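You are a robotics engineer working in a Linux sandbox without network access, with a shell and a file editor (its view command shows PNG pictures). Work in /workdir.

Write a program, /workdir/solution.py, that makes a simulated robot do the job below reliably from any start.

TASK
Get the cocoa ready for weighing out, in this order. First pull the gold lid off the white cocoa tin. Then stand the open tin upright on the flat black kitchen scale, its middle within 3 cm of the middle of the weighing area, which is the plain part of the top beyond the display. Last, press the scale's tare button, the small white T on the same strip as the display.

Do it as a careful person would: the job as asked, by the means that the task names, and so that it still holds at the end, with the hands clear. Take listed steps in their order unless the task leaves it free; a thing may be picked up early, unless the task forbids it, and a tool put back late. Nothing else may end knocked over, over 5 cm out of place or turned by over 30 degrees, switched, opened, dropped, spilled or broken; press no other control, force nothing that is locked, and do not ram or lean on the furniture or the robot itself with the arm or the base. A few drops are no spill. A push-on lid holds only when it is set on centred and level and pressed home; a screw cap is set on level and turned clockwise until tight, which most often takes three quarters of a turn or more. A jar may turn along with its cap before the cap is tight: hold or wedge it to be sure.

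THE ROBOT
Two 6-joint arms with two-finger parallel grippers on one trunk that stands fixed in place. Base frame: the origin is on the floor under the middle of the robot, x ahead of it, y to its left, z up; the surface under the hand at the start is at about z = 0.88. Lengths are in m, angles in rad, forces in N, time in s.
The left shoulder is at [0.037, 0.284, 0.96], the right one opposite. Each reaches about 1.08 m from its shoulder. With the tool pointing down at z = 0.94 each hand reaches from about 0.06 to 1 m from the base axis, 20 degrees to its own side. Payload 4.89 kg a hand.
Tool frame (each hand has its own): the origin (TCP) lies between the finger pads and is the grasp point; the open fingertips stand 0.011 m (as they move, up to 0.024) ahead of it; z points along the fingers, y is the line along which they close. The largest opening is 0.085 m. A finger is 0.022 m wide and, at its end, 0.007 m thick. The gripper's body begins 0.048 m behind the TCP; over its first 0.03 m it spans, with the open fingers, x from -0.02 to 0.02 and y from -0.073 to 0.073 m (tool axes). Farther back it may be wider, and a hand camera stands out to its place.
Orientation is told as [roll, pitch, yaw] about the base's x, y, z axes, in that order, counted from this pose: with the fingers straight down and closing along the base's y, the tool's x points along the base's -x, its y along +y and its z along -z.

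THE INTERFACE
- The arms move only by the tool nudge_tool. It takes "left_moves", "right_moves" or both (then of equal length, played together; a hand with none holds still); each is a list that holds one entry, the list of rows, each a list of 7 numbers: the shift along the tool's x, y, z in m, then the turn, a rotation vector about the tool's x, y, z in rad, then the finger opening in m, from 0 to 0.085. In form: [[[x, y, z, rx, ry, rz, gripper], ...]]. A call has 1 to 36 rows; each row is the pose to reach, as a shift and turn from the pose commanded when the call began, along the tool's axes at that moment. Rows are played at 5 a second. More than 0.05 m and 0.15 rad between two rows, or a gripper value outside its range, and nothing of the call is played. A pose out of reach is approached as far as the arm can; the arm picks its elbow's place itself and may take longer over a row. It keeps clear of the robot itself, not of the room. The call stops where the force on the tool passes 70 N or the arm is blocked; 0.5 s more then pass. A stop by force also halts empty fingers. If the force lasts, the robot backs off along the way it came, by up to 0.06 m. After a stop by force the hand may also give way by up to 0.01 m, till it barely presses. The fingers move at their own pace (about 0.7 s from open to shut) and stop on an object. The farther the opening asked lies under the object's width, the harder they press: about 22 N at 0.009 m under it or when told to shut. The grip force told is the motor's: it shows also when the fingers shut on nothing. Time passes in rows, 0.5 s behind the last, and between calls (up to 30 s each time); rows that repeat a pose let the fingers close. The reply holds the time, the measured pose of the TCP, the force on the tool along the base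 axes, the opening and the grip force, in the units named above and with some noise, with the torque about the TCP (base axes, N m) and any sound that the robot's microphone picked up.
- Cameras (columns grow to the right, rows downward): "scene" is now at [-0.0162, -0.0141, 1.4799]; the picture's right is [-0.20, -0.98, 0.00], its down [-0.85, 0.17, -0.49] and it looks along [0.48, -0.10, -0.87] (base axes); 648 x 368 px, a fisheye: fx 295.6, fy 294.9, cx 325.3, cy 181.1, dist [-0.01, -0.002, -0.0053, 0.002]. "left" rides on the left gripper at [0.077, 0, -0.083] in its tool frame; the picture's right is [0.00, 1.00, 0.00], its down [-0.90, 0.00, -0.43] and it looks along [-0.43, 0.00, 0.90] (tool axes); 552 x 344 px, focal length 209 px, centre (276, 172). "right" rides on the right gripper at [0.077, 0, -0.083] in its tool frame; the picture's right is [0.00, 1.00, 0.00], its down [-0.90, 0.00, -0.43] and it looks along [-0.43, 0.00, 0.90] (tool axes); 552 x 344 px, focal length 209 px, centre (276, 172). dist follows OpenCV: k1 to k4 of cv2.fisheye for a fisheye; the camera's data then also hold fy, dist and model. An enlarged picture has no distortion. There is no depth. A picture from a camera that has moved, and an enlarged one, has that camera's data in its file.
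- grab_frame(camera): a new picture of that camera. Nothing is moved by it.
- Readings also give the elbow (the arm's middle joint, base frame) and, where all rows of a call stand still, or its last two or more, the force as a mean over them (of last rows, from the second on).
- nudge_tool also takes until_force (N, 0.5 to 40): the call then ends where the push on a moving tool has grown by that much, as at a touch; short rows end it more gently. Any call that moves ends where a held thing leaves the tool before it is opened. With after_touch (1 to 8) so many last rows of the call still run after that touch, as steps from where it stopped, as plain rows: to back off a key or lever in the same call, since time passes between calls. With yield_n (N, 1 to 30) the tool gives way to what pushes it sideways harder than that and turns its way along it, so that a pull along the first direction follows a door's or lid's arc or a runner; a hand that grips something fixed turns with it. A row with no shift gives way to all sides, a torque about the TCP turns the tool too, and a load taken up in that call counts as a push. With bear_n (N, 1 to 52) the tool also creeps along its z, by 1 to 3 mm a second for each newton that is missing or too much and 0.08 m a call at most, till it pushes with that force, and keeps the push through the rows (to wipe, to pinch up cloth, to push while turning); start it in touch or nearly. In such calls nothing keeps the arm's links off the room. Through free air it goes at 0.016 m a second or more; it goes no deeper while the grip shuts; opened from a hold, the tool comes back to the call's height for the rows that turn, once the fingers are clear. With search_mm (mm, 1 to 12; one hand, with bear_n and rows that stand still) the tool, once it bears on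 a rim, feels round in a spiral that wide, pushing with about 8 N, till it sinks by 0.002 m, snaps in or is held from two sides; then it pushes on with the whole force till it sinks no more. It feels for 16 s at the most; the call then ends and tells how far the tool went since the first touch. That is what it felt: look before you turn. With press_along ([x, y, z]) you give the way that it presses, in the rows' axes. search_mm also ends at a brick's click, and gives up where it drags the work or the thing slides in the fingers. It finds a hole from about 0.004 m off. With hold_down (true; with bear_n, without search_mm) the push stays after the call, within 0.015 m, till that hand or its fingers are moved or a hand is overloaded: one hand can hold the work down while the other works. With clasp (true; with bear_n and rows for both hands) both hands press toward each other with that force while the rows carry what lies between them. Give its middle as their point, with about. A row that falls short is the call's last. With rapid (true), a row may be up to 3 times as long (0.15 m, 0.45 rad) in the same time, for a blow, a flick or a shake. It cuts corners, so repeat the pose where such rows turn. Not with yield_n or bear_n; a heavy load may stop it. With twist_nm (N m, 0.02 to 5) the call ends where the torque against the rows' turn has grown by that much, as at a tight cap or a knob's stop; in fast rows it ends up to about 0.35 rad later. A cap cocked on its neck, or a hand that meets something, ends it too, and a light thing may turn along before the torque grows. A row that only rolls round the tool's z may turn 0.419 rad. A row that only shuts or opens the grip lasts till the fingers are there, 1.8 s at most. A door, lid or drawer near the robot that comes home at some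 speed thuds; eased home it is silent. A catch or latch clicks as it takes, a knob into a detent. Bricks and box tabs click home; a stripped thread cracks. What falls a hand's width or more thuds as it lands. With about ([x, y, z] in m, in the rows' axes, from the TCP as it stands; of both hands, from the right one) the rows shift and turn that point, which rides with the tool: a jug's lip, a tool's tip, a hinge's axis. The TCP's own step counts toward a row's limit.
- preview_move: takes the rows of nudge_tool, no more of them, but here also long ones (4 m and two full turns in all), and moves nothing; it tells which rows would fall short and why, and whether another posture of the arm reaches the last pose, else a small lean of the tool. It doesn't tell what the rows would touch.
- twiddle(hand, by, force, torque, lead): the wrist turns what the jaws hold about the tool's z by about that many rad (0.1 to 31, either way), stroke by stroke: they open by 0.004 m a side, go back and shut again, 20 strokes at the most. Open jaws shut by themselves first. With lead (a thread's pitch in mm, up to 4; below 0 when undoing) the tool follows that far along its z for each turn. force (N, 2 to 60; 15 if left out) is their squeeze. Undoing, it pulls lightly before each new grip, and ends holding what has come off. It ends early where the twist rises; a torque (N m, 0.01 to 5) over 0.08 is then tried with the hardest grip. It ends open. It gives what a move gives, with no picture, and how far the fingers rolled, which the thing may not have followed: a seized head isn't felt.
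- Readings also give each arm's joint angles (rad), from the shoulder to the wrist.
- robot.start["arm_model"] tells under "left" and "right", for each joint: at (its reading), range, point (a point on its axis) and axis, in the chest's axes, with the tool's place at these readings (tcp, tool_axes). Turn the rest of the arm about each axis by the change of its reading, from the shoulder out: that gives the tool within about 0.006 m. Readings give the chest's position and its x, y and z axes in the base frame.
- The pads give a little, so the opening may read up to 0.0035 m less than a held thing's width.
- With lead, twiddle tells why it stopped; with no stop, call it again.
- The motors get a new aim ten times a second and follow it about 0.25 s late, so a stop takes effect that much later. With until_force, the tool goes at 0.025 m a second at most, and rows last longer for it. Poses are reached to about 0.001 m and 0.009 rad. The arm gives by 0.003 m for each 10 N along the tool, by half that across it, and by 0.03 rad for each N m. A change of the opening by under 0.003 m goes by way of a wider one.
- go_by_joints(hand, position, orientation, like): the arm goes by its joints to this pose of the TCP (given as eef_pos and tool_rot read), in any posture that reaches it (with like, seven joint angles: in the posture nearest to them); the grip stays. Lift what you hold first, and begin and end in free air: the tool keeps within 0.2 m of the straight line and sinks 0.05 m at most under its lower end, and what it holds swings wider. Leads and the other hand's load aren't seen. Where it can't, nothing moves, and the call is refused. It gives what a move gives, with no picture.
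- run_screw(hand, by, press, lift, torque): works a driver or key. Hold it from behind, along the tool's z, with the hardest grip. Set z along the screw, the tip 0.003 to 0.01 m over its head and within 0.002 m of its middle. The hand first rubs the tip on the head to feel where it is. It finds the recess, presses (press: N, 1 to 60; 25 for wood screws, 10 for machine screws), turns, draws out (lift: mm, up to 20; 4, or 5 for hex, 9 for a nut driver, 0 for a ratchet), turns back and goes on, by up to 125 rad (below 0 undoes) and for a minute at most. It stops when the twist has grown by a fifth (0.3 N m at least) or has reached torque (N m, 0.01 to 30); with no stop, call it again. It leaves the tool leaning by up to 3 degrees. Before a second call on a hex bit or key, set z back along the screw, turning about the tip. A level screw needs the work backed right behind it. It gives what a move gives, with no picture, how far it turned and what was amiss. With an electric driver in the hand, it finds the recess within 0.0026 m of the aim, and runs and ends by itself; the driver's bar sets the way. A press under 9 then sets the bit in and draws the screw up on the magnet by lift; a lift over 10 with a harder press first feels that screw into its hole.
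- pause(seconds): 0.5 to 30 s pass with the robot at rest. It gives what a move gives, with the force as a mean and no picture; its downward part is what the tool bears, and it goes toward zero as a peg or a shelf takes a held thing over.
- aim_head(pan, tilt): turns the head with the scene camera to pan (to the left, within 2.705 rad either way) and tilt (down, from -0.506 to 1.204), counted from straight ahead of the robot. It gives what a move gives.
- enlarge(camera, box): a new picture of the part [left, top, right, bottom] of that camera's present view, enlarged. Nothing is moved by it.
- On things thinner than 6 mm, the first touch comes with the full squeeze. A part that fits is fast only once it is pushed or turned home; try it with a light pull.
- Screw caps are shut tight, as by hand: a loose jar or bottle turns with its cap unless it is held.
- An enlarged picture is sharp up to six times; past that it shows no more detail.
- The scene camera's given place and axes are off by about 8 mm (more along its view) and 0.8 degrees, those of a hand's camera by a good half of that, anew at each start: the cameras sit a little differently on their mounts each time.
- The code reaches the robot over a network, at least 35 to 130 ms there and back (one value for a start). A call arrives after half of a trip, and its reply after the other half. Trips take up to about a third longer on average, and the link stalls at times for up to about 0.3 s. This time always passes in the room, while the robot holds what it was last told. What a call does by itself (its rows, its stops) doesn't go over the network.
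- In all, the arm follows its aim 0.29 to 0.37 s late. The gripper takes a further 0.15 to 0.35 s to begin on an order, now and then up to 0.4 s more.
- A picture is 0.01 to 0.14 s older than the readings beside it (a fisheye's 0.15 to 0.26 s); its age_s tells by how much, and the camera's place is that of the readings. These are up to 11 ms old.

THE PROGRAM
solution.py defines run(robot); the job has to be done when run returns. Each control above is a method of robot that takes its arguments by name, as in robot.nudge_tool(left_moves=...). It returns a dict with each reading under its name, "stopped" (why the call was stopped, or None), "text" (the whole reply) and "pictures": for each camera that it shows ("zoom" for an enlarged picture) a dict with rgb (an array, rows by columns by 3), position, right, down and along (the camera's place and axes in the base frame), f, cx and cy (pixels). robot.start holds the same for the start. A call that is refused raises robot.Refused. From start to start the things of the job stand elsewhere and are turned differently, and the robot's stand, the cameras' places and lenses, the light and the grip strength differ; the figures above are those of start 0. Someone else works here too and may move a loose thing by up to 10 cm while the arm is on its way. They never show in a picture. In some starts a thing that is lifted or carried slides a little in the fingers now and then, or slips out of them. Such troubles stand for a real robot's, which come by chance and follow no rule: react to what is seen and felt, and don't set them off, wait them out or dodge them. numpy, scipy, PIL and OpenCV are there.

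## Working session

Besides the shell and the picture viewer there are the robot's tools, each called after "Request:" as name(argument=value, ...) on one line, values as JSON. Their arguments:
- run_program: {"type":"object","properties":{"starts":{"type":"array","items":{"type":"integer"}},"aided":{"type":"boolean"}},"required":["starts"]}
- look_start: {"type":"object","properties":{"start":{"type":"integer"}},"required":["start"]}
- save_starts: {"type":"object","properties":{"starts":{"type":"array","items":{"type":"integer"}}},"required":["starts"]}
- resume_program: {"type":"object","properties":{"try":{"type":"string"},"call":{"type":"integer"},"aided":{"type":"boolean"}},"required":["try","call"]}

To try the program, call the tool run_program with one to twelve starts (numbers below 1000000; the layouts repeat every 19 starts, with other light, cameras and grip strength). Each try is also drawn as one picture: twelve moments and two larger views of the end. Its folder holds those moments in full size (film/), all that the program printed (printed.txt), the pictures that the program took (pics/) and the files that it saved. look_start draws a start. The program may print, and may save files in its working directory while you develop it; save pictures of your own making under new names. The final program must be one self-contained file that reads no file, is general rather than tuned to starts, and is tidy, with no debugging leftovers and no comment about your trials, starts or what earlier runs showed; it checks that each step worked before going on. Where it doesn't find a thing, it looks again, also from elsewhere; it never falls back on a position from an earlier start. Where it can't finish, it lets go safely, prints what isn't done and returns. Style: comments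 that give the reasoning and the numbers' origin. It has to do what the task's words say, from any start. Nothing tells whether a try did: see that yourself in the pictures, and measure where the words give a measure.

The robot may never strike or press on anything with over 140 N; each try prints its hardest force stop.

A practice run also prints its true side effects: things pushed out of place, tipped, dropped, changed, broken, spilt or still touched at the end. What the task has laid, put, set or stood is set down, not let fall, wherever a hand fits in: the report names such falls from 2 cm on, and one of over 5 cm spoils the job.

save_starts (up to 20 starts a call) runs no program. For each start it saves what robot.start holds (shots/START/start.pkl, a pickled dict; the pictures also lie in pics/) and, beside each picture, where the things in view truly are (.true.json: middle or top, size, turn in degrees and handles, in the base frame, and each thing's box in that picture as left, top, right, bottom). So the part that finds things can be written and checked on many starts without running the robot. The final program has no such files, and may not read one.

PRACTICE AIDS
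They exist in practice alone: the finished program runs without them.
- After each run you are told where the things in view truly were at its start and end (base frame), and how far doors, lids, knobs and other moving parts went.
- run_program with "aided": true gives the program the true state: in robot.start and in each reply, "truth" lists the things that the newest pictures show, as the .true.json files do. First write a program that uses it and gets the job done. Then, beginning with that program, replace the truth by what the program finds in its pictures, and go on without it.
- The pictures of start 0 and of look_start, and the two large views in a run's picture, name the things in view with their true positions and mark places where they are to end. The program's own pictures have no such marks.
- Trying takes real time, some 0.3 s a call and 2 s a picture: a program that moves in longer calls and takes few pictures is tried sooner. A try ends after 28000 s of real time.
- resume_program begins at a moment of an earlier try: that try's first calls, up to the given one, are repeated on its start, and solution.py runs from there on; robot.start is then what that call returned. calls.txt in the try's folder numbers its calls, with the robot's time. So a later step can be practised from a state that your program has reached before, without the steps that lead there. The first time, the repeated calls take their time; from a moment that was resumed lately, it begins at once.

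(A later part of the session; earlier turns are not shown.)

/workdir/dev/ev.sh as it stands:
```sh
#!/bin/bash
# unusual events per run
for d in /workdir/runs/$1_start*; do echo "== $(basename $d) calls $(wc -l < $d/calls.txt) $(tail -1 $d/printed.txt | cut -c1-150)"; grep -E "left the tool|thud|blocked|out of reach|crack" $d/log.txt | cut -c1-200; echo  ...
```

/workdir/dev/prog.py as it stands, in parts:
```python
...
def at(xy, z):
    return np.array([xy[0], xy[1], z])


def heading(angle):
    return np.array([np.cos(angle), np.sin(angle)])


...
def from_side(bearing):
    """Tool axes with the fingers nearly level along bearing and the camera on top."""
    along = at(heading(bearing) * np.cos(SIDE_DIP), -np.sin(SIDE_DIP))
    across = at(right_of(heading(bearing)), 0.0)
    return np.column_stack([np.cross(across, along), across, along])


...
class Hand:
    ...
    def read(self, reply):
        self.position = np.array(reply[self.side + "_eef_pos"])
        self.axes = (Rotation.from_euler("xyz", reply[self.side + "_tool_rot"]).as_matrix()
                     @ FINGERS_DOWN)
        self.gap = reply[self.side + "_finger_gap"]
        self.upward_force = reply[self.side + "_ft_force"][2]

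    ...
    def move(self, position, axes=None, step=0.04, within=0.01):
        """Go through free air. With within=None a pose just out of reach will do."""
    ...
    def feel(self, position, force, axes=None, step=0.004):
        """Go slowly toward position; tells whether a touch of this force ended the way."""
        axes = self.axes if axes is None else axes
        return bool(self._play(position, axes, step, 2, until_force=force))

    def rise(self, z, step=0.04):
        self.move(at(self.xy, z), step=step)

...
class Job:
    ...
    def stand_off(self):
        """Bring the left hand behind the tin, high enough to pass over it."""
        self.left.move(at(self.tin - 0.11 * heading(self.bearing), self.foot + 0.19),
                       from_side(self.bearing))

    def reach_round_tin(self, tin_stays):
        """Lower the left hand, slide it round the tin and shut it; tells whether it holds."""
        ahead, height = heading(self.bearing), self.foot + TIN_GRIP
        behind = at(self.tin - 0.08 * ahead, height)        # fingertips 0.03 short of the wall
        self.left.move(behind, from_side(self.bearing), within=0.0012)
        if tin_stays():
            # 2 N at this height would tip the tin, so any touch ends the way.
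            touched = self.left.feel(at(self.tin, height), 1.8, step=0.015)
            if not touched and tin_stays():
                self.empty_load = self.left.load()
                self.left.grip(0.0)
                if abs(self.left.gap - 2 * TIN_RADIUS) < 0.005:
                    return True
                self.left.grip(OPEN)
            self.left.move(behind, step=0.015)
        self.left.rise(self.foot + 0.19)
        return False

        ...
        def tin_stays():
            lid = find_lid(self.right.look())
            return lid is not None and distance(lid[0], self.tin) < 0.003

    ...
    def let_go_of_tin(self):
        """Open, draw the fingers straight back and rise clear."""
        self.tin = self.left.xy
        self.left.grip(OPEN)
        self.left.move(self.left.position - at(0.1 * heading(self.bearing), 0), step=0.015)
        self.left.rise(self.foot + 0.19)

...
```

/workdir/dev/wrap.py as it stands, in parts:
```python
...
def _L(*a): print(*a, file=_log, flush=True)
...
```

Request:
run_program(starts=[209,210,211,212,213,214])

```text
start 209: the program ran to its end; ended at 145 s after 77 calls; force stops 0; side effects: none; picture: runs/014_start209/film.png
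truly, at the start (base frame, m): cocoa tin middle [0.488, -0.166, 0.943], turned -83.0 degrees; kitchen scale pan top [0.768, 0.135, 0.898], turned -90.0 degrees; kitchen scale tare button middle [0.664, 0.08, 0.899], slid to -0.0 (shut 0.0, open 0.002); lid middle [0.488, -0.166, 1.0], turned -83.0 degrees; mug middle [0.73, -0.3, 0.927], turned 180.0 degrees; microwave power dial middle [0.74, 0.326, 1.074], turned to 180.0 degrees (shut 0.0, open 180.0); used plate middle [0.72, -0.125, 0.89], turned -90.0 degrees; microwave timer dial middle [0.74, 0.326, 0.977], turned to 0.0 degrees (shut 0.0, open 300.0); dish brush middle [0.778, -0.405, 0.9], turned 0.0 degrees; worn sponge middle [0.832, -0.315, 0.892]; top drawer middle [0.612, -0.149, 0.761], slid to 0.0 (shut 0.0, open 0.475)
truly, at the end (base frame, m): cocoa tin middle [0.768, 0.135, 0.961], turned -69.0 degrees; kitchen scale pan top [0.768, 0.135, 0.898], turned -90.0 degrees; kitchen scale tare button middle [0.664, 0.08, 0.899], slid to -0.0 (shut 0.0, open 0.002); microwave power dial middle [0.74, 0.326, 1.074], turned to 180.0 degrees (shut 0.0, open 180.0); microwave timer dial middle [0.74, 0.326, 0.977], turned to 0.0 degrees (shut 0.0, open 300.0); crumb middle [0.536, 0.208, 0.883], turned -75.0 degrees; used plate middle [0.72, -0.125, 0.89], turned -90.0 degrees; crumb middle [0.509, 0.181, 0.883], turned -59.0 degrees; crumb middle [0.533, 0.172, 0.883], turned -4.0 degrees; crumb middle [0.544, 0.158, 0.883], turned -23.0 degrees; tea towel middle [0.563, 0.47, 0.883], its own corners [[0.449, 0.303, 0.881], [0.454, 0.305, 0.883], [0.453, 0.312, 0.884], [0.453, 0.316, 0.886]], 27% lying open; crumb middle [0.524, 0.154, 0.882], turned 20.0 degrees; crumb middle [0.532, 0.139, 0.883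], turned -66.0 degrees; used cup middle [0.845, -0.005, 0.92], turned 70.0 degrees; crumb middle [0.542, 0.107, 0.882], turned 77.0 degrees; mug middle [0.73, -0.3, 0.927], turned 180.0 degrees
truly, parts that move: kitchen scale tare button slides from 0 (shut) to 2 (open) mm: -0 at the start, -0 to 1.5 on the way, -0 at the end; microwave power dial turns from 0 (shut) to 180 (open) degrees: 180 at the start, 180 to 180 on the way, 180 at the end; microwave timer dial turns from 0 (shut) to 300 (open) degrees: 0 at the start, 0 to 0 on the way, 0 at the end; top drawer slides from 0 (shut) to 475 (open) mm: 0 at the start, 0 to 0 on the way, 0 at the end; microwave door turns from 0 (shut) to 100 (open) degrees: 0 at the start, 0 to 0 on the way, 0 at the end; dial turns from 0 (shut) to 355 (open) degrees: 0 at the start, 0 to 0 on the way, 0 at the end; second drawer slides from 0 (shut) to 475 (open) mm: 0 at the start, 0 to 0 on the way, 0 at the end; kettle lid turns from 0 (shut) to 82 (open) degrees: -0 at the start, -0 to -0 on the way, -0 at the end
Done: the open tin stands on the scale, and the scale is tared.

start 210: the program ran to its end; ended at 149 s after 78 calls; force stops 0; side effects: none; picture: runs/014_start210/film.png
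truly, at the start (base frame, m): cocoa tin middle [0.559, -0.157, 0.943], turned -1.0 degrees; kitchen scale pan top [0.818, 0.135, 0.898], turned -90.0 degrees; kitchen scale tare button middle [0.714, 0.08, 0.899], slid to -0.0 (shut 0.0, open 0.002); lid middle [0.559, -0.157, 1.0], turned -1.0 degrees; microwave power dial middle [0.791, 0.326, 1.074], turned to 180.0 degrees (shut 0.0, open 180.0); microwave timer dial middle [0.791, 0.326, 0.977], turned to 0.0 degrees (shut 0.0, open 300.0); kitchen scale middle [0.8, 0.135, 0.889], turned -90.0 degrees; tea towel middle [0.613, 0.47, 0.883], its own corners [[0.499, 0.303, 0.881], [0.504, 0.305, 0.883], [0.503, 0.311, 0.884], [0.503, 0.316, 0.886]], 27% lying open; mug middle [0.78, -0.3, 0.927], turned 180.0 degrees; used plate middle [0.77, -0.125, 0.89], turned -90.0 degrees; microwave door middle [0.818, 0.556, 1.021], turned to 0.0 degrees (shut 0.0, open 100.0)
truly, at the end (base frame, m): cocoa tin middle [0.817, 0.133, 0.961], turned 9.0 degrees; kitchen scale pan top [0.818, 0.135, 0.898], turned -90.0 degrees; kitchen scale tare button middle [0.714, 0.08, 0.899], slid to -0.0 (shut 0.0, open 0.002); microwave power dial middle [0.791, 0.326, 1.074], turned to 180.0 degrees (shut 0.0, open 180.0); microwave timer dial middle [0.791, 0.326, 0.977], turned to 0.0 degrees (shut 0.0, open 300.0); crumb middle [0.586, 0.208, 0.883], turned -75.0 degrees; used plate middle [0.77, -0.125, 0.89], turned -90.0 degrees; crumb middle [0.583, 0.172, 0.883], turned -4.0 degrees; crumb middle [0.594, 0.158, 0.883], turned -23.0 degrees; crumb middle [0.574, 0.154, 0.882], turned 20.0 degrees; tea towel middle [0.613, 0.47, 0.883], its own corners [[0.499, 0.303, 0.881], [0.504, 0.305, 0.883], [0.503, 0.311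, 0.884], [0.503, 0.316, 0.886]], 27% lying open; crumb middle [0.582, 0.139, 0.883], turned -66.0 degrees; crumb middle [0.614, 0.137, 0.882], turned 83.0 degrees; used cup middle [0.895, -0.005, 0.92], turned 70.0 degrees; mug middle [0.78, -0.3, 0.927], turned 180.0 degrees; crumb middle [0.592, 0.107, 0.882], turned 77.0 degrees
truly, parts that move: kitchen scale tare button slides from 0 (shut) to 2 (open) mm: -0 at the start, -0 to 1.6 on the way, -0 at the end; microwave power dial turns from 0 (shut) to 180 (open) degrees: 180 at the start, 180 to 180 on the way, 180 at the end; microwave timer dial turns from 0 (shut) to 300 (open) degrees: 0 at the start, 0 to 0 on the way, 0 at the end; microwave door turns from 0 (shut) to 100 (open) degrees: 0 at the start, 0 to 0 on the way, 0 at the end; top drawer slides from 0 (shut) to 475 (open) mm: 0 at the start, 0 to 0 on the way, 0 at the end; second drawer slides from 0 (shut) to 475 (open) mm: 0 at the start, 0 to 0 on the way, 0 at the end; kettle lid turns from 0 (shut) to 82 (open) degrees: -0 at the start, -0 to -0 on the way, -0 at the end
Done: the open tin stands on the scale, and the scale is tared.

start 211: the program ran to its end; ended at 144 s after 77 calls; force stops 0; side effects: none; picture: runs/014_start211/film.png
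truly, at the start (base frame, m): cocoa tin middle [0.492, -0.164, 0.943], turned -58.0 degrees; kitchen scale pan top [0.768, 0.135, 0.898], turned -90.0 degrees; kitchen scale tare button middle [0.664, 0.08, 0.899], slid to -0.0 (shut 0.0, open 0.002); lid middle [0.492, -0.164, 1.0], turned -58.0 degrees; microwave power dial middle [0.74, 0.326, 1.074], turned to 180.0 degrees (shut 0.0, open 180.0); microwave timer dial middle [0.74, 0.326, 0.977], turned to 0.0 degrees (shut 0.0, open 300.0); tea towel middle [0.563, 0.47, 0.883], its own corners [[0.449, 0.303, 0.881], [0.454, 0.305, 0.883], [0.453, 0.312, 0.884], [0.453, 0.316, 0.886]], 27% lying open; kitchen scale middle [0.75, 0.135, 0.889], turned -90.0 degrees; microwave door middle [0.768, 0.556, 1.021], turned to 0.0 degrees (shut 0.0, open 100.0); used plate middle [0.72, -0.125, 0.89], turned -90.0 degrees; mug middle [0.73, -0.3, 0.927], turned 180.0 degrees
truly, at the end (base frame, m): cocoa tin middle [0.768, 0.137, 0.961], turned -45.0 degrees; kitchen scale pan top [0.768, 0.135, 0.898], turned -90.0 degrees; kitchen scale tare button middle [0.664, 0.08, 0.899], slid to -0.0 (shut 0.0, open 0.002); microwave power dial middle [0.74, 0.326, 1.074], turned to 180.0 degrees (shut 0.0, open 180.0); microwave timer dial middle [0.74, 0.326, 0.977], turned to 0.0 degrees (shut 0.0, open 300.0); crumb middle [0.536, 0.208, 0.883], turned -75.0 degrees; used plate middle [0.72, -0.125, 0.89], turned -90.0 degrees; crumb middle [0.533, 0.172, 0.883], turned -4.0 degrees; tea towel middle [0.563, 0.47, 0.883], its own corners [[0.449, 0.303, 0.881], [0.454, 0.305, 0.883], [0.453, 0.312, 0.884], [0.453, 0.316, 0.886]], 27% lying open; crumb middle [0.544, 0.158, 0.883], turned -23.0 degrees; crumb middle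 [0.524, 0.154, 0.882], turned 20.0 degrees; crumb middle [0.532, 0.139, 0.883], turned -66.0 degrees; used cup middle [0.845, -0.005, 0.92], turned 70.0 degrees; mug middle [0.73, -0.3, 0.927], turned 180.0 degrees; crumb middle [0.542, 0.107, 0.882], turned 77.0 degrees; teapot lid middle [0.925, -0.194, 1.009], turned -90.0 degrees
truly, parts that move: kitchen scale tare button slides from 0 (shut) to 2 (open) mm: -0 at the start, -0 to 1.5 on the way, -0 at the end; microwave power dial turns from 0 (shut) to 180 (open) degrees: 180 at the start, 180 to 180 on the way, 180 at the end; microwave timer dial turns from 0 (shut) to 300 (open) degrees: 0 at the start, 0 to 0 on the way, 0 at the end; microwave door turns from 0 (shut) to 100 (open) degrees: 0 at the start, 0 to 0 on the way, 0 at the end; dial turns from 0 (shut) to 355 (open) degrees: 0 at the start, 0 to 0 on the way, 0 at the end; top drawer slides from 0 (shut) to 475 (open) mm: 0 at the start, 0 to 0 on the way, 0 at the end; second drawer slides from 0 (shut) to 475 (open) mm: 0 at the start, 0 to 0 on the way, 0 at the end; kettle lid turns from 0 (shut) to 82 (open) degrees: -0 at the start, -0 to -0 on the way, -0 at the end
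Done: the open tin stands on the scale, and the scale is tared.

start 212: the program ran to its end; ended at 143 s after 80 calls; force stops 0; side effects: none; picture: runs/014_start212/film.png
truly, at the start (base frame, m): cocoa tin middle [0.493, 0.092, 0.943], turned -151.0 degrees; kitchen scale pan top [0.818, 0.185, 0.898], turned -90.0 degrees; kitchen scale tare button middle [0.714, 0.13, 0.899], slid to -0.0 (shut 0.0, open 0.002); microwave power dial middle [0.791, 0.376, 1.074], turned to 180.0 degrees (shut 0.0, open 180.0); microwave timer dial middle [0.791, 0.376, 0.977], turned to 0.0 degrees (shut 0.0, open 300.0); lid middle [0.493, 0.092, 1.0], turned -151.0 degrees; tea towel middle [0.613, 0.52, 0.883], its own corners [[0.499, 0.353, 0.881], [0.504, 0.355, 0.883], [0.503, 0.361, 0.884], [0.503, 0.366, 0.886]], 27% lying open; microwave door middle [0.818, 0.606, 1.021], turned to 0.0 degrees (shut 0.0, open 100.0); kitchen scale middle [0.8, 0.185, 0.889], turned -90.0 degrees
truly, at the end (base frame, m): cocoa tin middle [0.818, 0.185, 0.961], turned -152.0 degrees; kitchen scale pan top [0.818, 0.185, 0.898], turned -90.0 degrees; kitchen scale tare button middle [0.714, 0.13, 0.899], slid to -0.0 (shut 0.0, open 0.002); microwave power dial middle [0.791, 0.376, 1.074], turned to 180.0 degrees (shut 0.0, open 180.0); microwave timer dial middle [0.791, 0.376, 0.977], turned to 0.0 degrees (shut 0.0, open 300.0); crumb middle [0.586, 0.258, 0.883], turned -75.0 degrees; used plate middle [0.77, -0.075, 0.89], turned -90.0 degrees; crumb middle [0.583, 0.222, 0.883], turned -4.0 degrees; crumb middle [0.594, 0.208, 0.883], turned -23.0 degrees; tea towel middle [0.613, 0.52, 0.883], its own corners [[0.499, 0.353, 0.881],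 [0.504, 0.355, 0.883], [0.503, 0.361, 0.884], [0.503, 0.366, 0.886]], 27% lying open; crumb middle [0.574, 0.204, 0.882], turned 20.0 degrees; crumb middle [0.582, 0.189, 0.883], turned -66.0 degrees; used cup middle [0.895, 0.045, 0.92], turned 70.0 degrees; lid middle [0.532, -0.062, 0.889], turned -153.0 degrees; crumb middle [0.592, 0.157, 0.882], turned 77.0 degrees; mug middle [0.78, -0.25, 0.927], turned 180.0 degrees
truly, parts that move: kitchen scale tare button slides from 0 (shut) to 2 (open) mm: -0 at the start, -0 to 1.5 on the way, -0 at the end; microwave power dial turns from 0 (shut) to 180 (open) degrees: 180 at the start, 180 to 180 on the way, 180 at the end; microwave timer dial turns from 0 (shut) to 300 (open) degrees: 0 at the start, 0 to 0 on the way, 0 at the end; microwave door turns from 0 (shut) to 100 (open) degrees: 0 at the start, 0 to 0 on the way, 0 at the end; top drawer slides from 0 (shut) to 475 (open) mm: 0 at the start, 0 to 0 on the way, 0 at the end; second drawer slides from 0 (shut) to 475 (open) mm: 0 at the start, 0 to 0 on the way, 0 at the end; kettle switch turns from 0 (shut) to 14 (open) degrees: 0 at the start, 0 to 0 on the way, 0 at the end; third drawer slides from 0 (shut) to 475 (open) mm: 0 at the start, 0 to 0 on the way, 0 at the end
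Done: the open tin stands on the scale, and the scale is tared.

start 213: the program ran to its end; ended at 142 s after 79 calls; force stops 0; side effects: none; picture: runs/014_start213/film.png
truly, at the start (base frame, m): cocoa tin middle [0.483, 0.021, 0.943], turned -92.0 degrees; kitchen scale pan top [0.718, 0.185, 0.898], turned -90.0 degrees; kitchen scale tare button middle [0.614, 0.13, 0.899], slid to -0.0 (shut 0.0, open 0.002); microwave power dial middle [0.691, 0.376, 1.074], turned to 180.0 degrees (shut 0.0, open 180.0); lid middle [0.483, 0.021, 1.0], turned -92.0 degrees; microwave timer dial middle [0.691, 0.376, 0.977], turned to 0.0 degrees (shut 0.0, open 300.0); tea towel middle [0.513, 0.52, 0.883], its own corners [[0.399, 0.353, 0.881], [0.404, 0.355, 0.883], [0.403, 0.361, 0.884], [0.403, 0.366, 0.886]], 27% lying open; microwave door middle [0.718, 0.606, 1.021], turned to 0.0 degrees (shut 0.0, open 100.0); used plate middle [0.67, -0.075, 0.89], turned -90.0 degrees; mug middle [0.68, -0.25, 0.927], turned 180.0 degrees; kitchen scale middle [0.7, 0.185, 0.889], turned -90.0 degrees; dial middle [0.9, 0.55, 1.198], turned to 0.0 degrees (shut 0.0, open 355.0); kitchen timer middle [0.9, 0.55, 1.167], turned -90.0 degrees
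truly, at the end (base frame, m): cocoa tin middle [0.718, 0.189, 0.961], turned -89.0 degrees; kitchen scale pan top [0.718, 0.185, 0.898], turned -90.0 degrees; kitchen scale tare button middle [0.614, 0.13, 0.899], slid to -0.0 (shut 0.0, open 0.002); microwave power dial middle [0.691, 0.376, 1.074], turned to 180.0 degrees (shut 0.0, open 180.0); microwave timer dial middle [0.691, 0.376, 0.977], turned to 0.0 degrees (shut 0.0, open 300.0); crumb middle [0.486, 0.258, 0.883], turned -75.0 degrees; used plate middle [0.67, -0.075, 0.89], turned -90.0 degrees; crumb middle [0.483, 0.222, 0.883], turned -4.0 degrees; tea towel middle [0.513, 0.52, 0.883], its own corners [[0.399, 0.353, 0.881], [0.404, 0.355, 0.883], [0.403, 0.361, 0.884], [0.403, 0.366, 0.886]], 27% lying open; crumb middle [0.494, 0.208, 0.883], turned -23.0 degrees; crumb middle [0.474, 0.204, 0.882], turned 20.0 degrees; crumb middle [0.482, 0.189, 0.883], turned -66.0 degrees; used cup middle [0.795, 0.045, 0.92], turned 70.0 degrees; mug middle [0.68, -0.25, 0.927], turned 180.0 degrees; crumb middle [0.492, 0.157, 0.882], turned 77.0 degrees; teapot lid middle [0.875, -0.144, 1.009], turned -90.0 degrees
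truly, parts that move: kitchen scale tare button slides from 0 (shut) to 2 (open) mm: -0 at the start, -0 to 1.5 on the way, -0 at the end; microwave power dial turns from 0 (shut) to 180 (open) degrees: 180 at the start, 180 to 180 on the way, 180 at the end; microwave timer dial turns from 0 (shut) to 300 (open) degrees: 0 at the start, 0 to 0 on the way, 0 at the end; microwave door turns from 0 (shut) to 100 (open) degrees: 0 at the start, 0 to 0 on the way, 0 at the end; dial turns from 0 (shut) to 355 (open) degrees: 0 at the start, 0 to 0 on the way, 0 at the end; kettle switch turns from 0 (shut) to 14 (open) degrees: 0 at the start, 0 to 0 on the way, 0 at the end; top drawer slides from 0 (shut) to 475 (open) mm: 0 at the start, 0 to 0 on the way, 0 at the end; microwave turntable turns from 0 (shut) to 90 (open) degrees: 0 at the start, 0 to 0 on the way, 0 at the end
Done: the open tin stands on the scale, and the scale is tared.

start 214: the program ran to its end; ended at 136 s after 72 calls; force stops 0; side effects: none; picture: runs/014_start214/film.png
truly, at the start (base frame, m): cocoa tin middle [0.474, -0.09, 0.943], turned -23.0 degrees; kitchen scale pan top [0.768, 0.185, 0.898], turned -90.0 degrees; kitchen scale tare button middle [0.664, 0.13, 0.899], slid to -0.0 (shut 0.0, open 0.002); lid middle [0.474, -0.09, 1.0], turned -23.0 degrees; microwave power dial middle [0.741, 0.376, 1.074], turned to 180.0 degrees (shut 0.0, open 180.0); microwave timer dial middle [0.741, 0.376, 0.977], turned to 0.0 degrees (shut 0.0, open 300.0); kitchen scale middle [0.75, 0.185, 0.889], turned -90.0 degrees; mug middle [0.73, -0.25, 0.927], turned 180.0 degrees; tea towel middle [0.563, 0.52, 0.883], its own corners [[0.449, 0.353, 0.881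], [0.454, 0.355, 0.883], [0.453, 0.361, 0.884], [0.453, 0.366, 0.886]], 27% lying open
truly, at the end (base frame, m): cocoa tin middle [0.771, 0.185, 0.961], turned -10.0 degrees; kitchen scale pan top [0.768, 0.185, 0.898], turned -90.0 degrees; kitchen scale tare button middle [0.664, 0.13, 0.899], slid to -0.0 (shut 0.0, open 0.002); microwave power dial middle [0.741, 0.376, 1.074], turned to 180.0 degrees (shut 0.0, open 180.0); microwave timer dial middle [0.741, 0.376, 0.977], turned to 0.0 degrees (shut 0.0, open 300.0); crumb middle [0.536, 0.258, 0.883], turned -75.0 degrees; used plate middle [0.72, -0.075, 0.89], turned -90.0 degrees; crumb middle [0.533, 0.222, 0.883], turned -4.0 degrees; crumb middle [0.544, 0.208, 0.883], turned -23.0 degrees; tea towel middle [0.563, 0.52, 0.883], its own corners [[0.449, 0.353, 0.881], [0.454, 0.355, 0.883], [0.453, 0.361, 0.884], [0.453, 0.366, 0.886]], 27% lying open; crumb middle [0.524, 0.204, 0.882], turned 20.0 degrees; crumb middle [0.532, 0.189, 0.883], turned -66.0 degrees; used cup middle [0.845, 0.045, 0.92], turned 70.0 degrees; mug middle [0.73, -0.25, 0.927], turned 180.0 degrees; crumb middle [0.542, 0.157, 0.882], turned 77.0 degrees; teapot lid middle [0.925, -0.144, 1.009], turned -90.0 degrees
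truly, parts that move: kitchen scale tare button slides from 0 (shut) to 2 (open) mm: -0 at the start, -0 to 1.5 on the way, -0 at the end; microwave power dial turns from 0 (shut) to 180 (open) degrees: 180 at the start, 180 to 180 on the way, 180 at the end; microwave timer dial turns from 0 (shut) to 300 (open) degrees: 0 at the start, 0 to 0 on the way, 0 at the end; microwave door turns from 0 (shut) to 100 (open) degrees: 0 at the start, 0 to 0 on the way, 0 at the end; dial turns from 0 (shut) to 355 (open) degrees: 0 at the start, 0 to 0 on the way, 0 at the end; top drawer slides from 0 (shut) to 475 (open) mm: 0 at the start, 0 to 0 on the way, 0 at the end; second drawer slides from 0 (shut) to 475 (open) mm: 0 at the start, 0 to 0 on the way, 0 at the end; kettle lid turns from 0 (shut) to 82 (open) degrees: -0 at the start, -0 to -0 on the way, -0 at the end
Done: the open tin stands on the scale, and the scale is tared.
```

```bash
cd /workdir && bash dev/ev.sh 014; for d in runs/014_start*; do echo $d; grep -E "tin_scores|find_open_tin|free_spots" $d/log.txt | tr -s ' ' | tr '\n' ';'; echo; done; cut -c1-210 runs/014_start209/log.txt
```

```text
== 014_start209 calls 77 Done: the open tin stands on the scale, and the scale is tared.
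   2 fits, none:  1 find_lid 1 lid_over_mouth  lidgap 0.0855 0.0847  touch 0.8947 0.9574 0.9227 
== 014_start210 calls 78 Done: the open tin stands on the scale, and the scale is tared.
   2 fits, none:  1 find_lid 1 lid_over_mouth  lidgap 0.0851 0.0851  touch 0.8937 0.9594 0.9224 
== 014_start211 calls 77 Done: the open tin stands on the scale, and the scale is tared.
   2 fits, none:  1 find_lid 1 lid_over_mouth  lidgap 0.0859 0.0843  touch 0.8936 0.9597 0.9228 
== 014_start212 calls 80 Done: the open tin stands on the scale, and the scale is tared.
   2 fits, none:  1 find_lid 1 lid_over_mouth  lidgap 0.0852 0.0846  touch 0.8968 0.961 0.9226 
== 014_start213 calls 79 Done: the open tin stands on the scale, and the scale is tared.
   2 fits, none:  1 find_lid 1 lid_over_mouth  lidgap 0.0855 0.0847  touch 0.8944 0.9572 0.9228 
== 014_start214 calls 72 Done: the open tin stands on the scale, and the scale is tared.
   2 fits, none:  1 find_lid 1 lid_over_mouth  lidgap 0.0843  touch 0.8938 0.9593 0.9227 
runs/014_start209
 free_spots [[0.4743, -0.3147], [0.5175, -0.3436], [0.452, -0.3624]]; tin_scores 0.86; tin_scores 0.83; find_open_tin [0.7655, 0.1326]; tin_scores 0.83; tin_scores 0.82; find_open_tin [0.7655, 0.133];
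runs/014_start210
 free_spots [[0.5313, -0.3209], [0.5747, -0.3497], [0.4989, -0.3624]]; tin_scores 0.84; tin_scores 0.82; find_open_tin [0.8155, 0.1301]; tin_scores 0.82; tin_scores 0.84; find_open_tin [0.815, 0.1293];
runs/014_start211
 free_spots [[0.4745, -0.3142], [0.5179, -0.3428], [0.4459, -0.3577]]; tin_scores 0.92; tin_scores 0.9; find_open_tin [0.7685, 0.1372]; tin_scores 0.93; tin_scores 0.94; find_open_tin [0.768, 0.1379];
runs/014_start212
 free_spots [[0.5328, -0.0607], [0.502, -0.1135], [0.4948, -0.221]]; tin_scores 0.84; tin_scores 0.83; find_open_tin [0.8145, 0.1815]; tin_scores 0.83; tin_scores 0.82; find_open_tin [0.8145, 0.1818];
runs/014_start213
 free_spots [[0.4066, -0.2466], [0.4429, -0.2839], [0.4791, -0.3212]]; tin_scores 0.79; tin_scores 0.85; find_open_tin [0.7175, 0.1889]; tin_scores 0.87; tin_scores 0.87; find_open_tin [0.7165, 0.1887];
runs/014_start214
 free_spots [[0.4597, -0.2471], [0.4983, -0.284], [0.4565, -0.315]]; tin_scores 0.88; tin_scores 0.87; find_open_tin [0.7705, 0.1839]; tin_scores 0.89; tin_scores 0.91; find_open_tin [0.771, 0.1839];
1 r 1.5 _run_code/clear_the_view/move [0.5, -0.2996, 1.169] F [0.3, -0.6, 0.3] gap 0.0855 0.1 
2 l 3.8 _run_code/clear_the_view/move [0.5001, 0.3604, 1.1989] F [0.5, -0.4, 0.7] gap 0.0855 0.0 
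3 l 7.6 _run_module_as_main/_run_code/clear_the_view [0.5598, 0.3598, 1.1295] F [0.6, 0.9, 0.0] gap 0.0855 0.0 
5 l 9.9 measure_tin/search/look_from_head [0.5599, 0.3598, 1.1296] F [0.0, 0.3, -0.1] gap 0.0855 0.1 
6 LOOK 0 scene measure_tin/search/look_from_head 
     find_lid ([0.4794, -0.157], 90)
7 r 12.2 hold_closed_tin/measure_tin/move [0.5386, -0.1577, 1.1891] F [0.3, 0.0, 0.1] gap 0.0855 0.0 
8 LOOK 1 right hold_closed_tin/measure_tin/look 
     find_lid ([0.4931, -0.1639], 90)
9 r 15.7 hold_closed_tin/measure_tin/move [0.4881, -0.1825, 1.0995] F [-0.1, 0.1, -0.3] gap 0.0855 0.1 
10 LOOK 2 right hold_closed_tin/measure_tin/look 
     find_lid ([0.4875, -0.1597], 90)
11 r 19.1 hold_closed_tin/measure_tin/move [0.4372, -0.1266, 1.0894] F [0.6, -0.2, 0.8] gap 0.0855 0.1 
12 LOOK 3 right hold_closed_tin/measure_tin/look 
     find_lid ([0.4841, -0.1641], 90)
     fit_mount [[-0.002, -0.0009, -0.0, 0.0158, 0.0014, 0.0059], [0.4878, -0.1649], 0.2176]
13 r 21.1 measure_tin/watch_tin/move [0.4498, -0.1406, 1.1786] F [-0.8, 1.1, 0.9] gap 0.0855 0.0 
14 LOOK 4 right hold_closed_tin/measure_tin/look 
     find_lid ([0.4884, -0.165], 90)
     find_scale [[0.766, 0.1354], [0.6633, 0.0789], [0.9997, 0.0235], False]
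15 l 25.4 hold_closed_tin/stand_off/move [0.3973, -0.1038, 1.0693] F [0.2, 0.5, 1.0] gap 0.0855 0.0 
16 LOOK 5 right hold_closed_tin/tin_stays/look 
     find_lid ([0.4883, -0.1648], 90)
17 LOOK 6 left _run_code/hold_closed_tin/look 
     find_lid ([0.4954, -0.1684], 90)
     fit_mount [[0.0007, -0.0005, 0.0118, -0.0302, 0.002, -0.002], [0.4878, -0.1649], 0.2759]
18 l 27.8 hold_closed_tin/reach_round_tin/move [0.4213, -0.1203, 0.9405] F [-0.2, -0.1, -1.0] gap 0.0855 0.1 
19 LOOK 7 right reach_round_tin/tin_stays/look 
     find_lid ([0.4884, -0.1648], 90)
20 l 32.2 hold_closed_tin/reach_round_tin/feel [0.4883, -0.1649, 0.9391] F [0.1, -0.4, 0.3] gap 0.0855 0.0 
21 LOOK 8 right reach_round_tin/tin_stays/look 
     find_lid ([0.4876, -0.1646], 90)
22 l 33.9 hold_closed_tin/reach_round_tin/load [0.4883, -0.1649, 0.9392] F [-0.4, -0.4, 0.7] gap 0.0855 0.1 
23 l 36.0 hold_closed_tin/reach_round_tin/grip [0.488, -0.1651, 0.9393] F [-0.4, 1.8, 1.1] gap 0.0774 28.8 
24 r 38.3 pull_lid/find_room_for_lid/move [0.4837, -0.3308, 1.2001] F [-1.0, -0.6, -0.3] gap 0.0855 0.0 
25 LOOK 9 right pull_lid/find_room_for_lid/look 
     free_spots [[0.4743, -0.3147], [0.5175, -0.3436], [0.452, -0.3624]]
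26 r 40.9 pull_lid/grip_lid/move [0.5185, -0.1843, 1.0326] F [-0.3, -0.2, -0.3] gap 0.0855 0.1 
27 r 42.3 pull_lid/grip_lid/move [0.5185, -0.1853, 1.0348] F [0.1, -0.6, 0.1] gap 0.0855 0.1 
28 r 44.6 pull_lid/grip_lid/feel [0.5177, -0.1854, 1.0056] F [0.2, 0.7, 0.5] gap 0.0855 0.0 
29 r 46.8 pull_lid/grip_lid/feel [0.4938, -0.1689, 1.0057] F [0.0, 1.4, -0.6] gap 0.0855 0.0 
30 r 48.3 pull_lid/grip_lid/grip [0.4939, -0.169, 1.0062] F [-0.7, 0.4, 2.6] gap 0.0855 25.9 
31 r 49.4 pull_lid/grip_lid/grip [0.4942, -0.1691, 1.0049] F [0.4, 0.8, 0.6] gap 0.0855 0.1 
32 r 51.3 pull_lid/grip_lid/move [0.5173, -0.1842, 1.0054] F [0.4, 0.6, -0.6] gap 0.0855 0.0 
33 r 52.9 pull_lid/grip_lid/move [0.5133, -0.1908, 1.0051] F [-0.4, -0.1, -0.1] gap 0.0855 0.0 
34 r 55.2 pull_lid/grip_lid/feel [0.4936, -0.1708, 1.0053] F [0.6, -0.5, 0.1] gap 0.0855 0.1 
35 r 56.6 pull_lid/grip_lid/grip [0.4939, -0.1708, 1.0059] F [0.7, 1.2, 1.4] gap 0.0847 28.9 
36 r 59.9 pull_lid/rise/move [0.4932, -0.1709, 1.034] F [-0.4, 0.9, -1.0] gap 0.0847 28.7 ['heard: pop']
37 r 62.4 pull_lid/lay_down_lid/move [0.4798, -0.3203, 1.0337] F [-0.2, -0.3, -0.9] gap 0.0847 28.3 
38 r 64.5 pull_lid/lay_down_lid/move [0.4799, -0.3206, 0.9181] F [-0.2, 0.0, -0.3] gap 0.0847 28.7 
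39 r 66.8 pull_lid/lay_down_lid/feel [0.4801, -0.3206, 0.8947] F [0.5, -0.5, 0.4] gap 0.0847 28.3 ['stopped in row 9 (right hand): the force on the tool changed']
40 r 68.5 lay_down_lid/slide_off_lid/grip [0.4801, -0.3205, 0.8947] F [0.4, -0.8, -0.5] gap 0.0851 0.1 
41 r 70.8 lay_down_lid/slide_off_lid/move [0.5084, -0.3487, 0.8965] F [0.0, 0.7, 0.0] gap 0.0851 0.1 
42 r 72.5 slide_off_lid/rise/move [0.5082, -0.3488, 0.9202] F [0.4, -0.3, -1.4] gap 0.0851 0.1 
43 r 73.9 lay_down_lid/slide_off_lid/grip [0.5082, -0.3488, 0.9202] F [0.4, 0.3, -0.6] gap 0.0706 0.1 
44 r 75.4 _run_code/pull_lid/grip [0.5082, -0.3488, 0.9202] F [0.6, -0.2, 0.3] gap 0.0849 0.0 
45 r 78.1 pull_lid/rise/move [0.5079, -0.3492, 1.1785] F [0.0, 0.1, -0.3] gap 0.0849 0.1 
46 r 80.6 pull_lid/watch_tin/move [0.4492, -0.1404, 1.1796] F [-0.1, -0.1, 0.4] gap 0.0849 0.1 
47 LOOK 10 right _run_code/pull_lid/look 
     find_lid None
     lid_over_mouth None
48 r 86.0 stand_tin_on_scale/watch_scale/move [0.6679, -0.1041, 1.1199] F [0.7, 0.3, -0.6] gap 0.0849 0.0 
49 LOOK 11 right watch_scale/see_scale/look 
     find_scale [[0.767, 0.1363], [0.6642, 0.0799], [0.9997, 0.0226], False]
50 l 88.3 carry_tin/rise/move [0.4879, -0.1647, 0.9783] F [0.9, 0.5, -3.7] gap 0.0774 28.6 
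51 l 89.9 carry_tin/tin_hangs_free/load [0.4879, -0.1647, 0.9783] F [-0.3, -0.2, -3.7] gap 0.0774 28.5 
52 l 103.5 carry_tin/carry_to/feel [0.5671, 0.1367, 0.9782] F [0.0, 0.1, -3.0] gap 0.0774 28.8 
53 LOOK 12 right scale_stays/see_scale/look 
     find_scale [[0.767, 0.1362], [0.6641, 0.0799], [0.9998, 0.0207], False]
54 l 112.8 carry_tin/carry_to/feel [0.7667, 0.1354, 0.9788] F [0.1, 0.6, -3.6] gap 0.0774 29.0 
55 LOOK 13 right scale_stays/see_scale/look 
     find_scale [[0.767, 0.136], [0.6641, 0.0799], [0.9998, 0.0197], False]
56 l 115.5 stand_tin_on_scale/carry_tin/feel [0.7677, 0.1354, 0.9574] F [-0.4, 0.1, -2.5] gap 0.0774 29.2 ['stopped in row 9 (left hand): the force on the tool changed ']
57 l 116.9 stand_tin_on_scale/let_go_of_tin/grip [0.767, 0.1342, 0.9576] F [-0.7, 0.0, -0.6] gap 0.0854 0.0 
58 l 119.6 stand_tin_on_scale/let_go_of_tin/move [0.6739, 0.1692, 0.9578] F [0.3, -0.1, -0.5] gap 0.0854 0.1 
59 l 121.7 let_go_of_tin/rise/move [0.6735, 0.1695, 1.0879] F [-0.2, -0.3, 0.0] gap 0.0854 0.1 
60 r 123.2 tin_is_on_pan/watch_scale/move [0.6666, -0.104, 1.1198] F [0.3, -0.5, -0.7] gap 0.0849 0.1 
61 LOOK 14 right watch_scale/see_scale/look 
     find_scale [[0.767, 0.1361], [0.6641, 0.0797], [0.9998, 0.0203], True]
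62 LOOK 15 right stand_tin_on_scale/tin_is_on_pan/look 
     tin_scores 0.86
     tin_scores 0.83
     find_open_tin [0.7655, 0.1326]
63 l 126.0 _run_code/press_tare/move [0.5529, 0.3111, 1.0888] F [0.2, -0.1, 0.0] gap 0.0854 0.0 
64 r 128.2 _run_code/press_tare/grip [0.6666, -0.104, 1.1197] F [-0.6, 0.5, -0.9] gap 0.0 20.8 
65 r 130.5 _run_code/press_tare/move [0.6442, 0.0497, 1.0511] F [-0.1, -0.5, -0.2] gap 0.0 21.4 
66 LOOK 16 right scale_stays/see_scale/look 
     find_scale [[0.767, 0.1369], [0.664, 0.0813], [0.9998, 0.0187], True]
67 r 132.5 _run_code/press_tare/move [0.6649, 0.0813, 0.9893] F [-0.1, -0.9, 0.6] gap 0.0 21.0 
68 LOOK 17 right scale_stays/see_scale/look 
     find_scale [[0.767, 0.138], [0.6645, 0.0817], [0.9996, 0.029], True]
69 r 134.4 _run_code/press_tare/move [0.664, 0.082, 0.9374] F [0.0, 0.0, -0.1] gap 0.0 21.4 
70 r 136.7 _run_code/press_tare/feel [0.665, 0.0807, 0.9227] F [-0.1, -0.7, 1.8] gap 0.0 19.5 ['heard: click', 'stopped in row 9 (right hand): the force on the tool changed']
71 r 138.3 press_tare/rise/move [0.6647, 0.0814, 0.9895] F [-0.2, -0.1, -0.2] gap 0.0 21.4 
72 LOOK 18 right press_tare/see_scale/look 
     find_scale [[0.767, 0.1381], [0.6646, 0.0816], [0.9996, 0.0296], False]
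73 r 140.2 _run_code/press_tare/move [0.6452, 0.0513, 1.0502] F [0.4, -0.3, 0.1] gap 0.0 21.3 
74 r 142.3 _run_code/press_tare/grip [0.6452, 0.0513, 1.0502] F [0.3, 0.1, -0.7] gap 0.085 0.1 
75 r 144.6 tin_is_on_pan/watch_scale/move [0.6659, -0.1018, 1.1203] F [0.5, 0.8, -0.3] gap 0.085 0.0 
76 LOOK 19 right watch_scale/see_scale/look 
     find_scale [[0.768, 0.1345], [0.6643, 0.0795], [1.0, 0.0049], False]
77 LOOK 20 right press_tare/tin_is_on_pan/look 
     tin_scores 0.83
     tin_scores 0.82
     find_open_tin [0.7655, 0.133]
```

View /workdir/runs/014_start209/film.png

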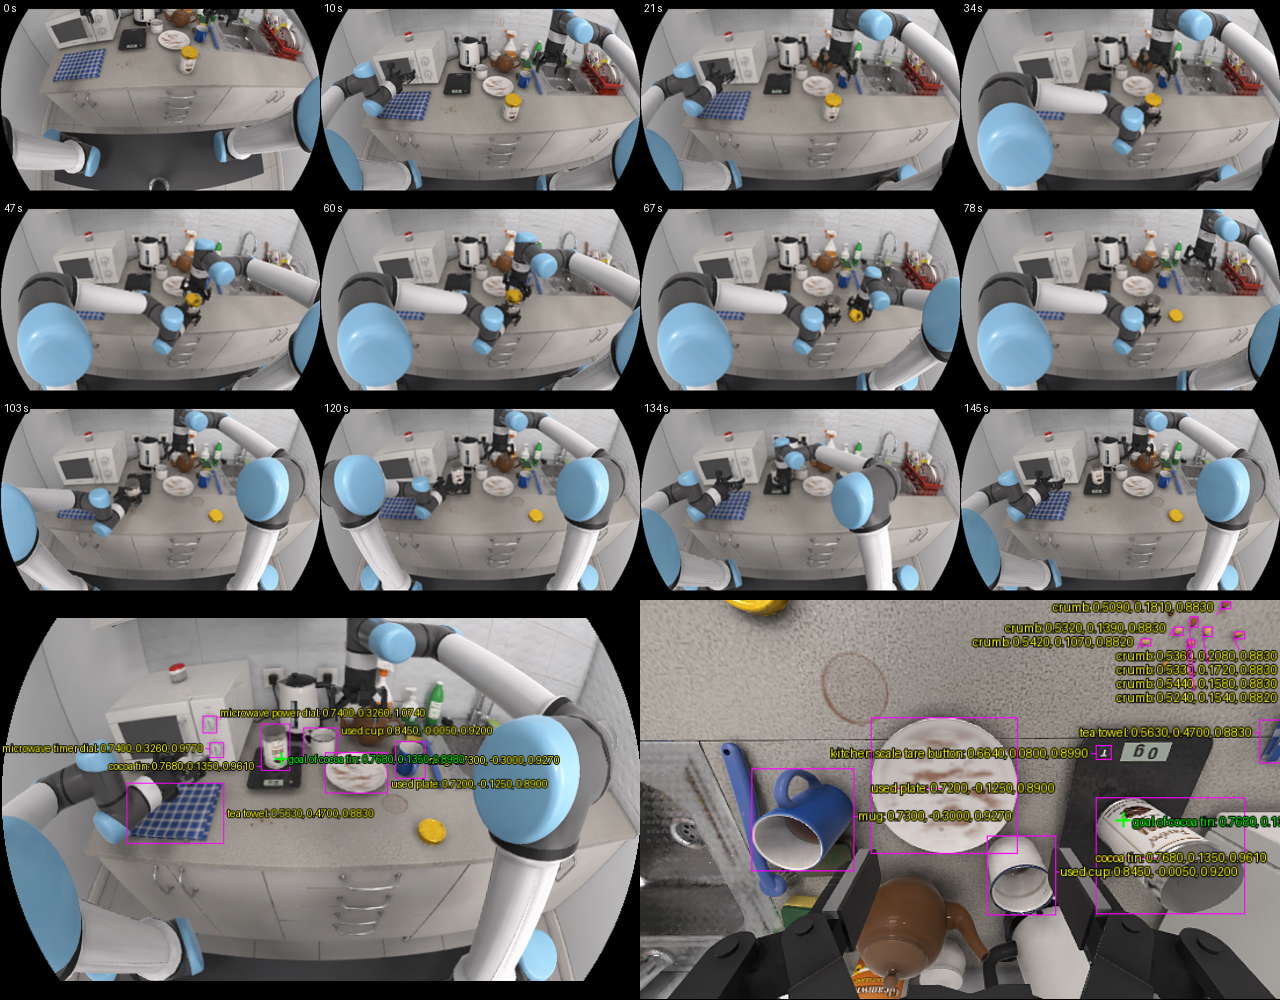

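```bash
cd /workdir && ls runs/014_start209; for d in runs/013_start* runs/014_start*; do echo -n "$d "; grep -m1 find_lid $d/log.txt | tr -s ' ' | tr '\n' ' '; grep -m1 fit_mount $d/log.txt | sed 's/.*\], \[\([^]]*\)\], \(.*\)\]/\1 \2/'; done; cat runs/014_start209/printed.txt; head -5 runs/014_start209/calls.txt | cut -c1-200
```

```text
calls.txt
film
film.png
log.txt
pics
printed.txt
shots.pkl
solution.py
runs/013_start201  find_lid ([0.5359, 0.0442], 90) 0.5337, 0.0566 0.1524
runs/013_start202  find_lid ([0.5975, -0.0405], 90) 0.5842, -0.0419 0.2398
runs/013_start203  find_lid ([0.5635, 0.0115], 90) 0.5617, 0.0069 0.2785
runs/013_start204  find_lid ([0.4419, -0.1222], 90) 0.4623, -0.1222 0.2033
runs/013_start205  find_lid ([0.4055, -0.1797], 90) 0.4047, -0.1733 0.165
runs/013_start206  find_lid ([0.5454, -0.1681], 90) 0.5555, -0.1733 0.1768
runs/013_start207  find_lid ([0.4867, -0.031], 90) 0.4822, -0.0371 0.2129
runs/013_start208  find_lid ([0.4446, -0.059], 90) 0.4424, -0.051 0.257
runs/014_start209  find_lid ([0.4794, -0.157], 90) 0.4878, -0.1649 0.2176
runs/014_start210  find_lid ([0.5781, -0.1524], 90) 0.5582, -0.1578 0.2046
runs/014_start211  find_lid ([0.4829, -0.1564], 90) 0.4928, -0.1626 0.2208
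runs/014_start212  find_lid ([0.4955, 0.0928], 90) 0.4922, 0.0924 0.3094
runs/014_start213  find_lid ([0.4973, 0.016], 90) 0.4827, 0.0221 0.2439
runs/014_start214  find_lid ([0.4747, -0.0946], 90) 0.4748, -0.0889 0.2533
Done: the open tin stands on the scale, and the scale is tared.
1 1.5 s nudge_tool
2 3.8 s nudge_tool
3 7.6 s go_by_joints
4 8.9 s aim_head
5 9.9 s pause
```

```bash
cd /workdir && python - <<'E'
s=open('dev/prog.py').read()
old='''        self.left.move(behind, from_side(self.bearing), within=0.0012)
        if tin_stays():
            # 2 N at this height would tip the tin, so any touch ends the way.
            touched = self.left.feel(at(self.tin, height), 1.8, step=0.015)
'''
new='''        # A tin that was just moved may stand under the hand, so it comes down gently.
        if not self.left.feel(behind, 3, from_side(self.bearing), step=0.015) and tin_stays():
            self.left.move(behind, from_side(self.bearing), within=0.0012)
            # 2 N at this height would tip the tin, so any touch ends the way.
            touched = self.left.feel(at(self.tin, height), 1.8, step=0.015)
'''
assert old in s
s=s.replace(old,new)
open('dev/prog.py','w').write(s)
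E
cat > dev/fault.py <<'E'


# ---- fault injection (development only)
import copy as _cp
_measure, _watch, _carry_to, _lay = Job.measure_tin, Job.watch_scale, Job.carry_to, Job.lay_down_lid
_done = set()
def _once(k):
    if k in _done or k not in FAULTS: return False
    _done.add(k); _L('FAULT', k); return True
def _rng(job): return np.random.default_rng(int(abs(job.robot.start['left_eef_pos'][0]) * 1e4) + len(_done))
def _dir(r): return heading(r.uniform(0, 6.283))
_aim = Job.aim_at
_count = [0]
def aim_at(self, tin):
    _count[0] += 1
    if _count[0] == 2 and _once('calib'):
        tin = tin + 0.09 * _dir(_rng(self))
    _aim(self, tin)
Job.aim_at = aim_at
def measure_tin(self):
    _measure(self)
    if _once('move_tin'):
        r = _rng(self); old, b = self.tin.copy(), self.bearing
        px = self.scale.pan[0] if self.scale else old[0] + 0.27
        x = np.clip(old[0] + r.uniform(-0.08, 0.08), px - 0.335, px - 0.2)
        dy = np.sqrt(0.01 - (x - old[0]) ** 2) * (-1 if old[1] < -0.03 else 1)
        new = np.array([x, old[1] + dy]); _L('   to', new)
        self.stand_off(); assert self.reach_round_tin(lambda: True)
        self.left.rise(0.95, step=0.01); _aim(self, new)
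        self.left.move(at(new, 0.95), from_side(self.bearing), step=0.02)
        self.left.feel(at(new, 0.93), 4); self.let_go_of_tin()
        self.left.move(np.array([0.5, 0.36, 1.13]), from_side(-0.1))
        _aim(self, old); _L('FAULT done')
Job.measure_tin = measure_tin
def watch_scale(self):
    _watch(self)
    if _once('move_scale'):
        d = 0.09 * _dir(_rng(self)); d[0] = -abs(d[0])
        self.scale = self.scale._replace(pan=self.scale.pan + d, button=self.scale.button + d)
        self.right.move(at(self.right.xy + d, 1.12), within=None)
Job.watch_scale = watch_scale
def _sabotage(job, key, first, last, opening):
    real = job.robot._r.nudge_tool
    class R:
        def __getattr__(s, n): return getattr(base, n)
        def nudge_tool(s, **kw):
            job.robot._r = base
            rows = kw[key][0]
            for k in range(len(rows)):
                if first * len(rows) <= k < last * len(rows): rows[k][6] = opening
            return real(**kw)
    base = job.robot._r; job.robot._r = R()
def carry_to(self, xy):
    if _once('drop_tin'): _sabotage(self, 'left_moves', 0.3, 0.6, 0.083)
    _carry_to(self, xy)
Job.carry_to = carry_to
def lay_down_lid(self, lid, spots):
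    if _once('drop_lid'): _sabotage(self, 'right_moves', 0.2, 0.9, 0.085)
    _lay(self, lid, spots)
Job.lay_down_lid = lay_down_lid
E
(cat dev/prog.py dev/wrap.py dev/fault.py; echo "FAULTS={'calib','move_tin','move_scale','drop_tin'}") > solution.py && python -c "import solution"
```

```text
(no output)
```

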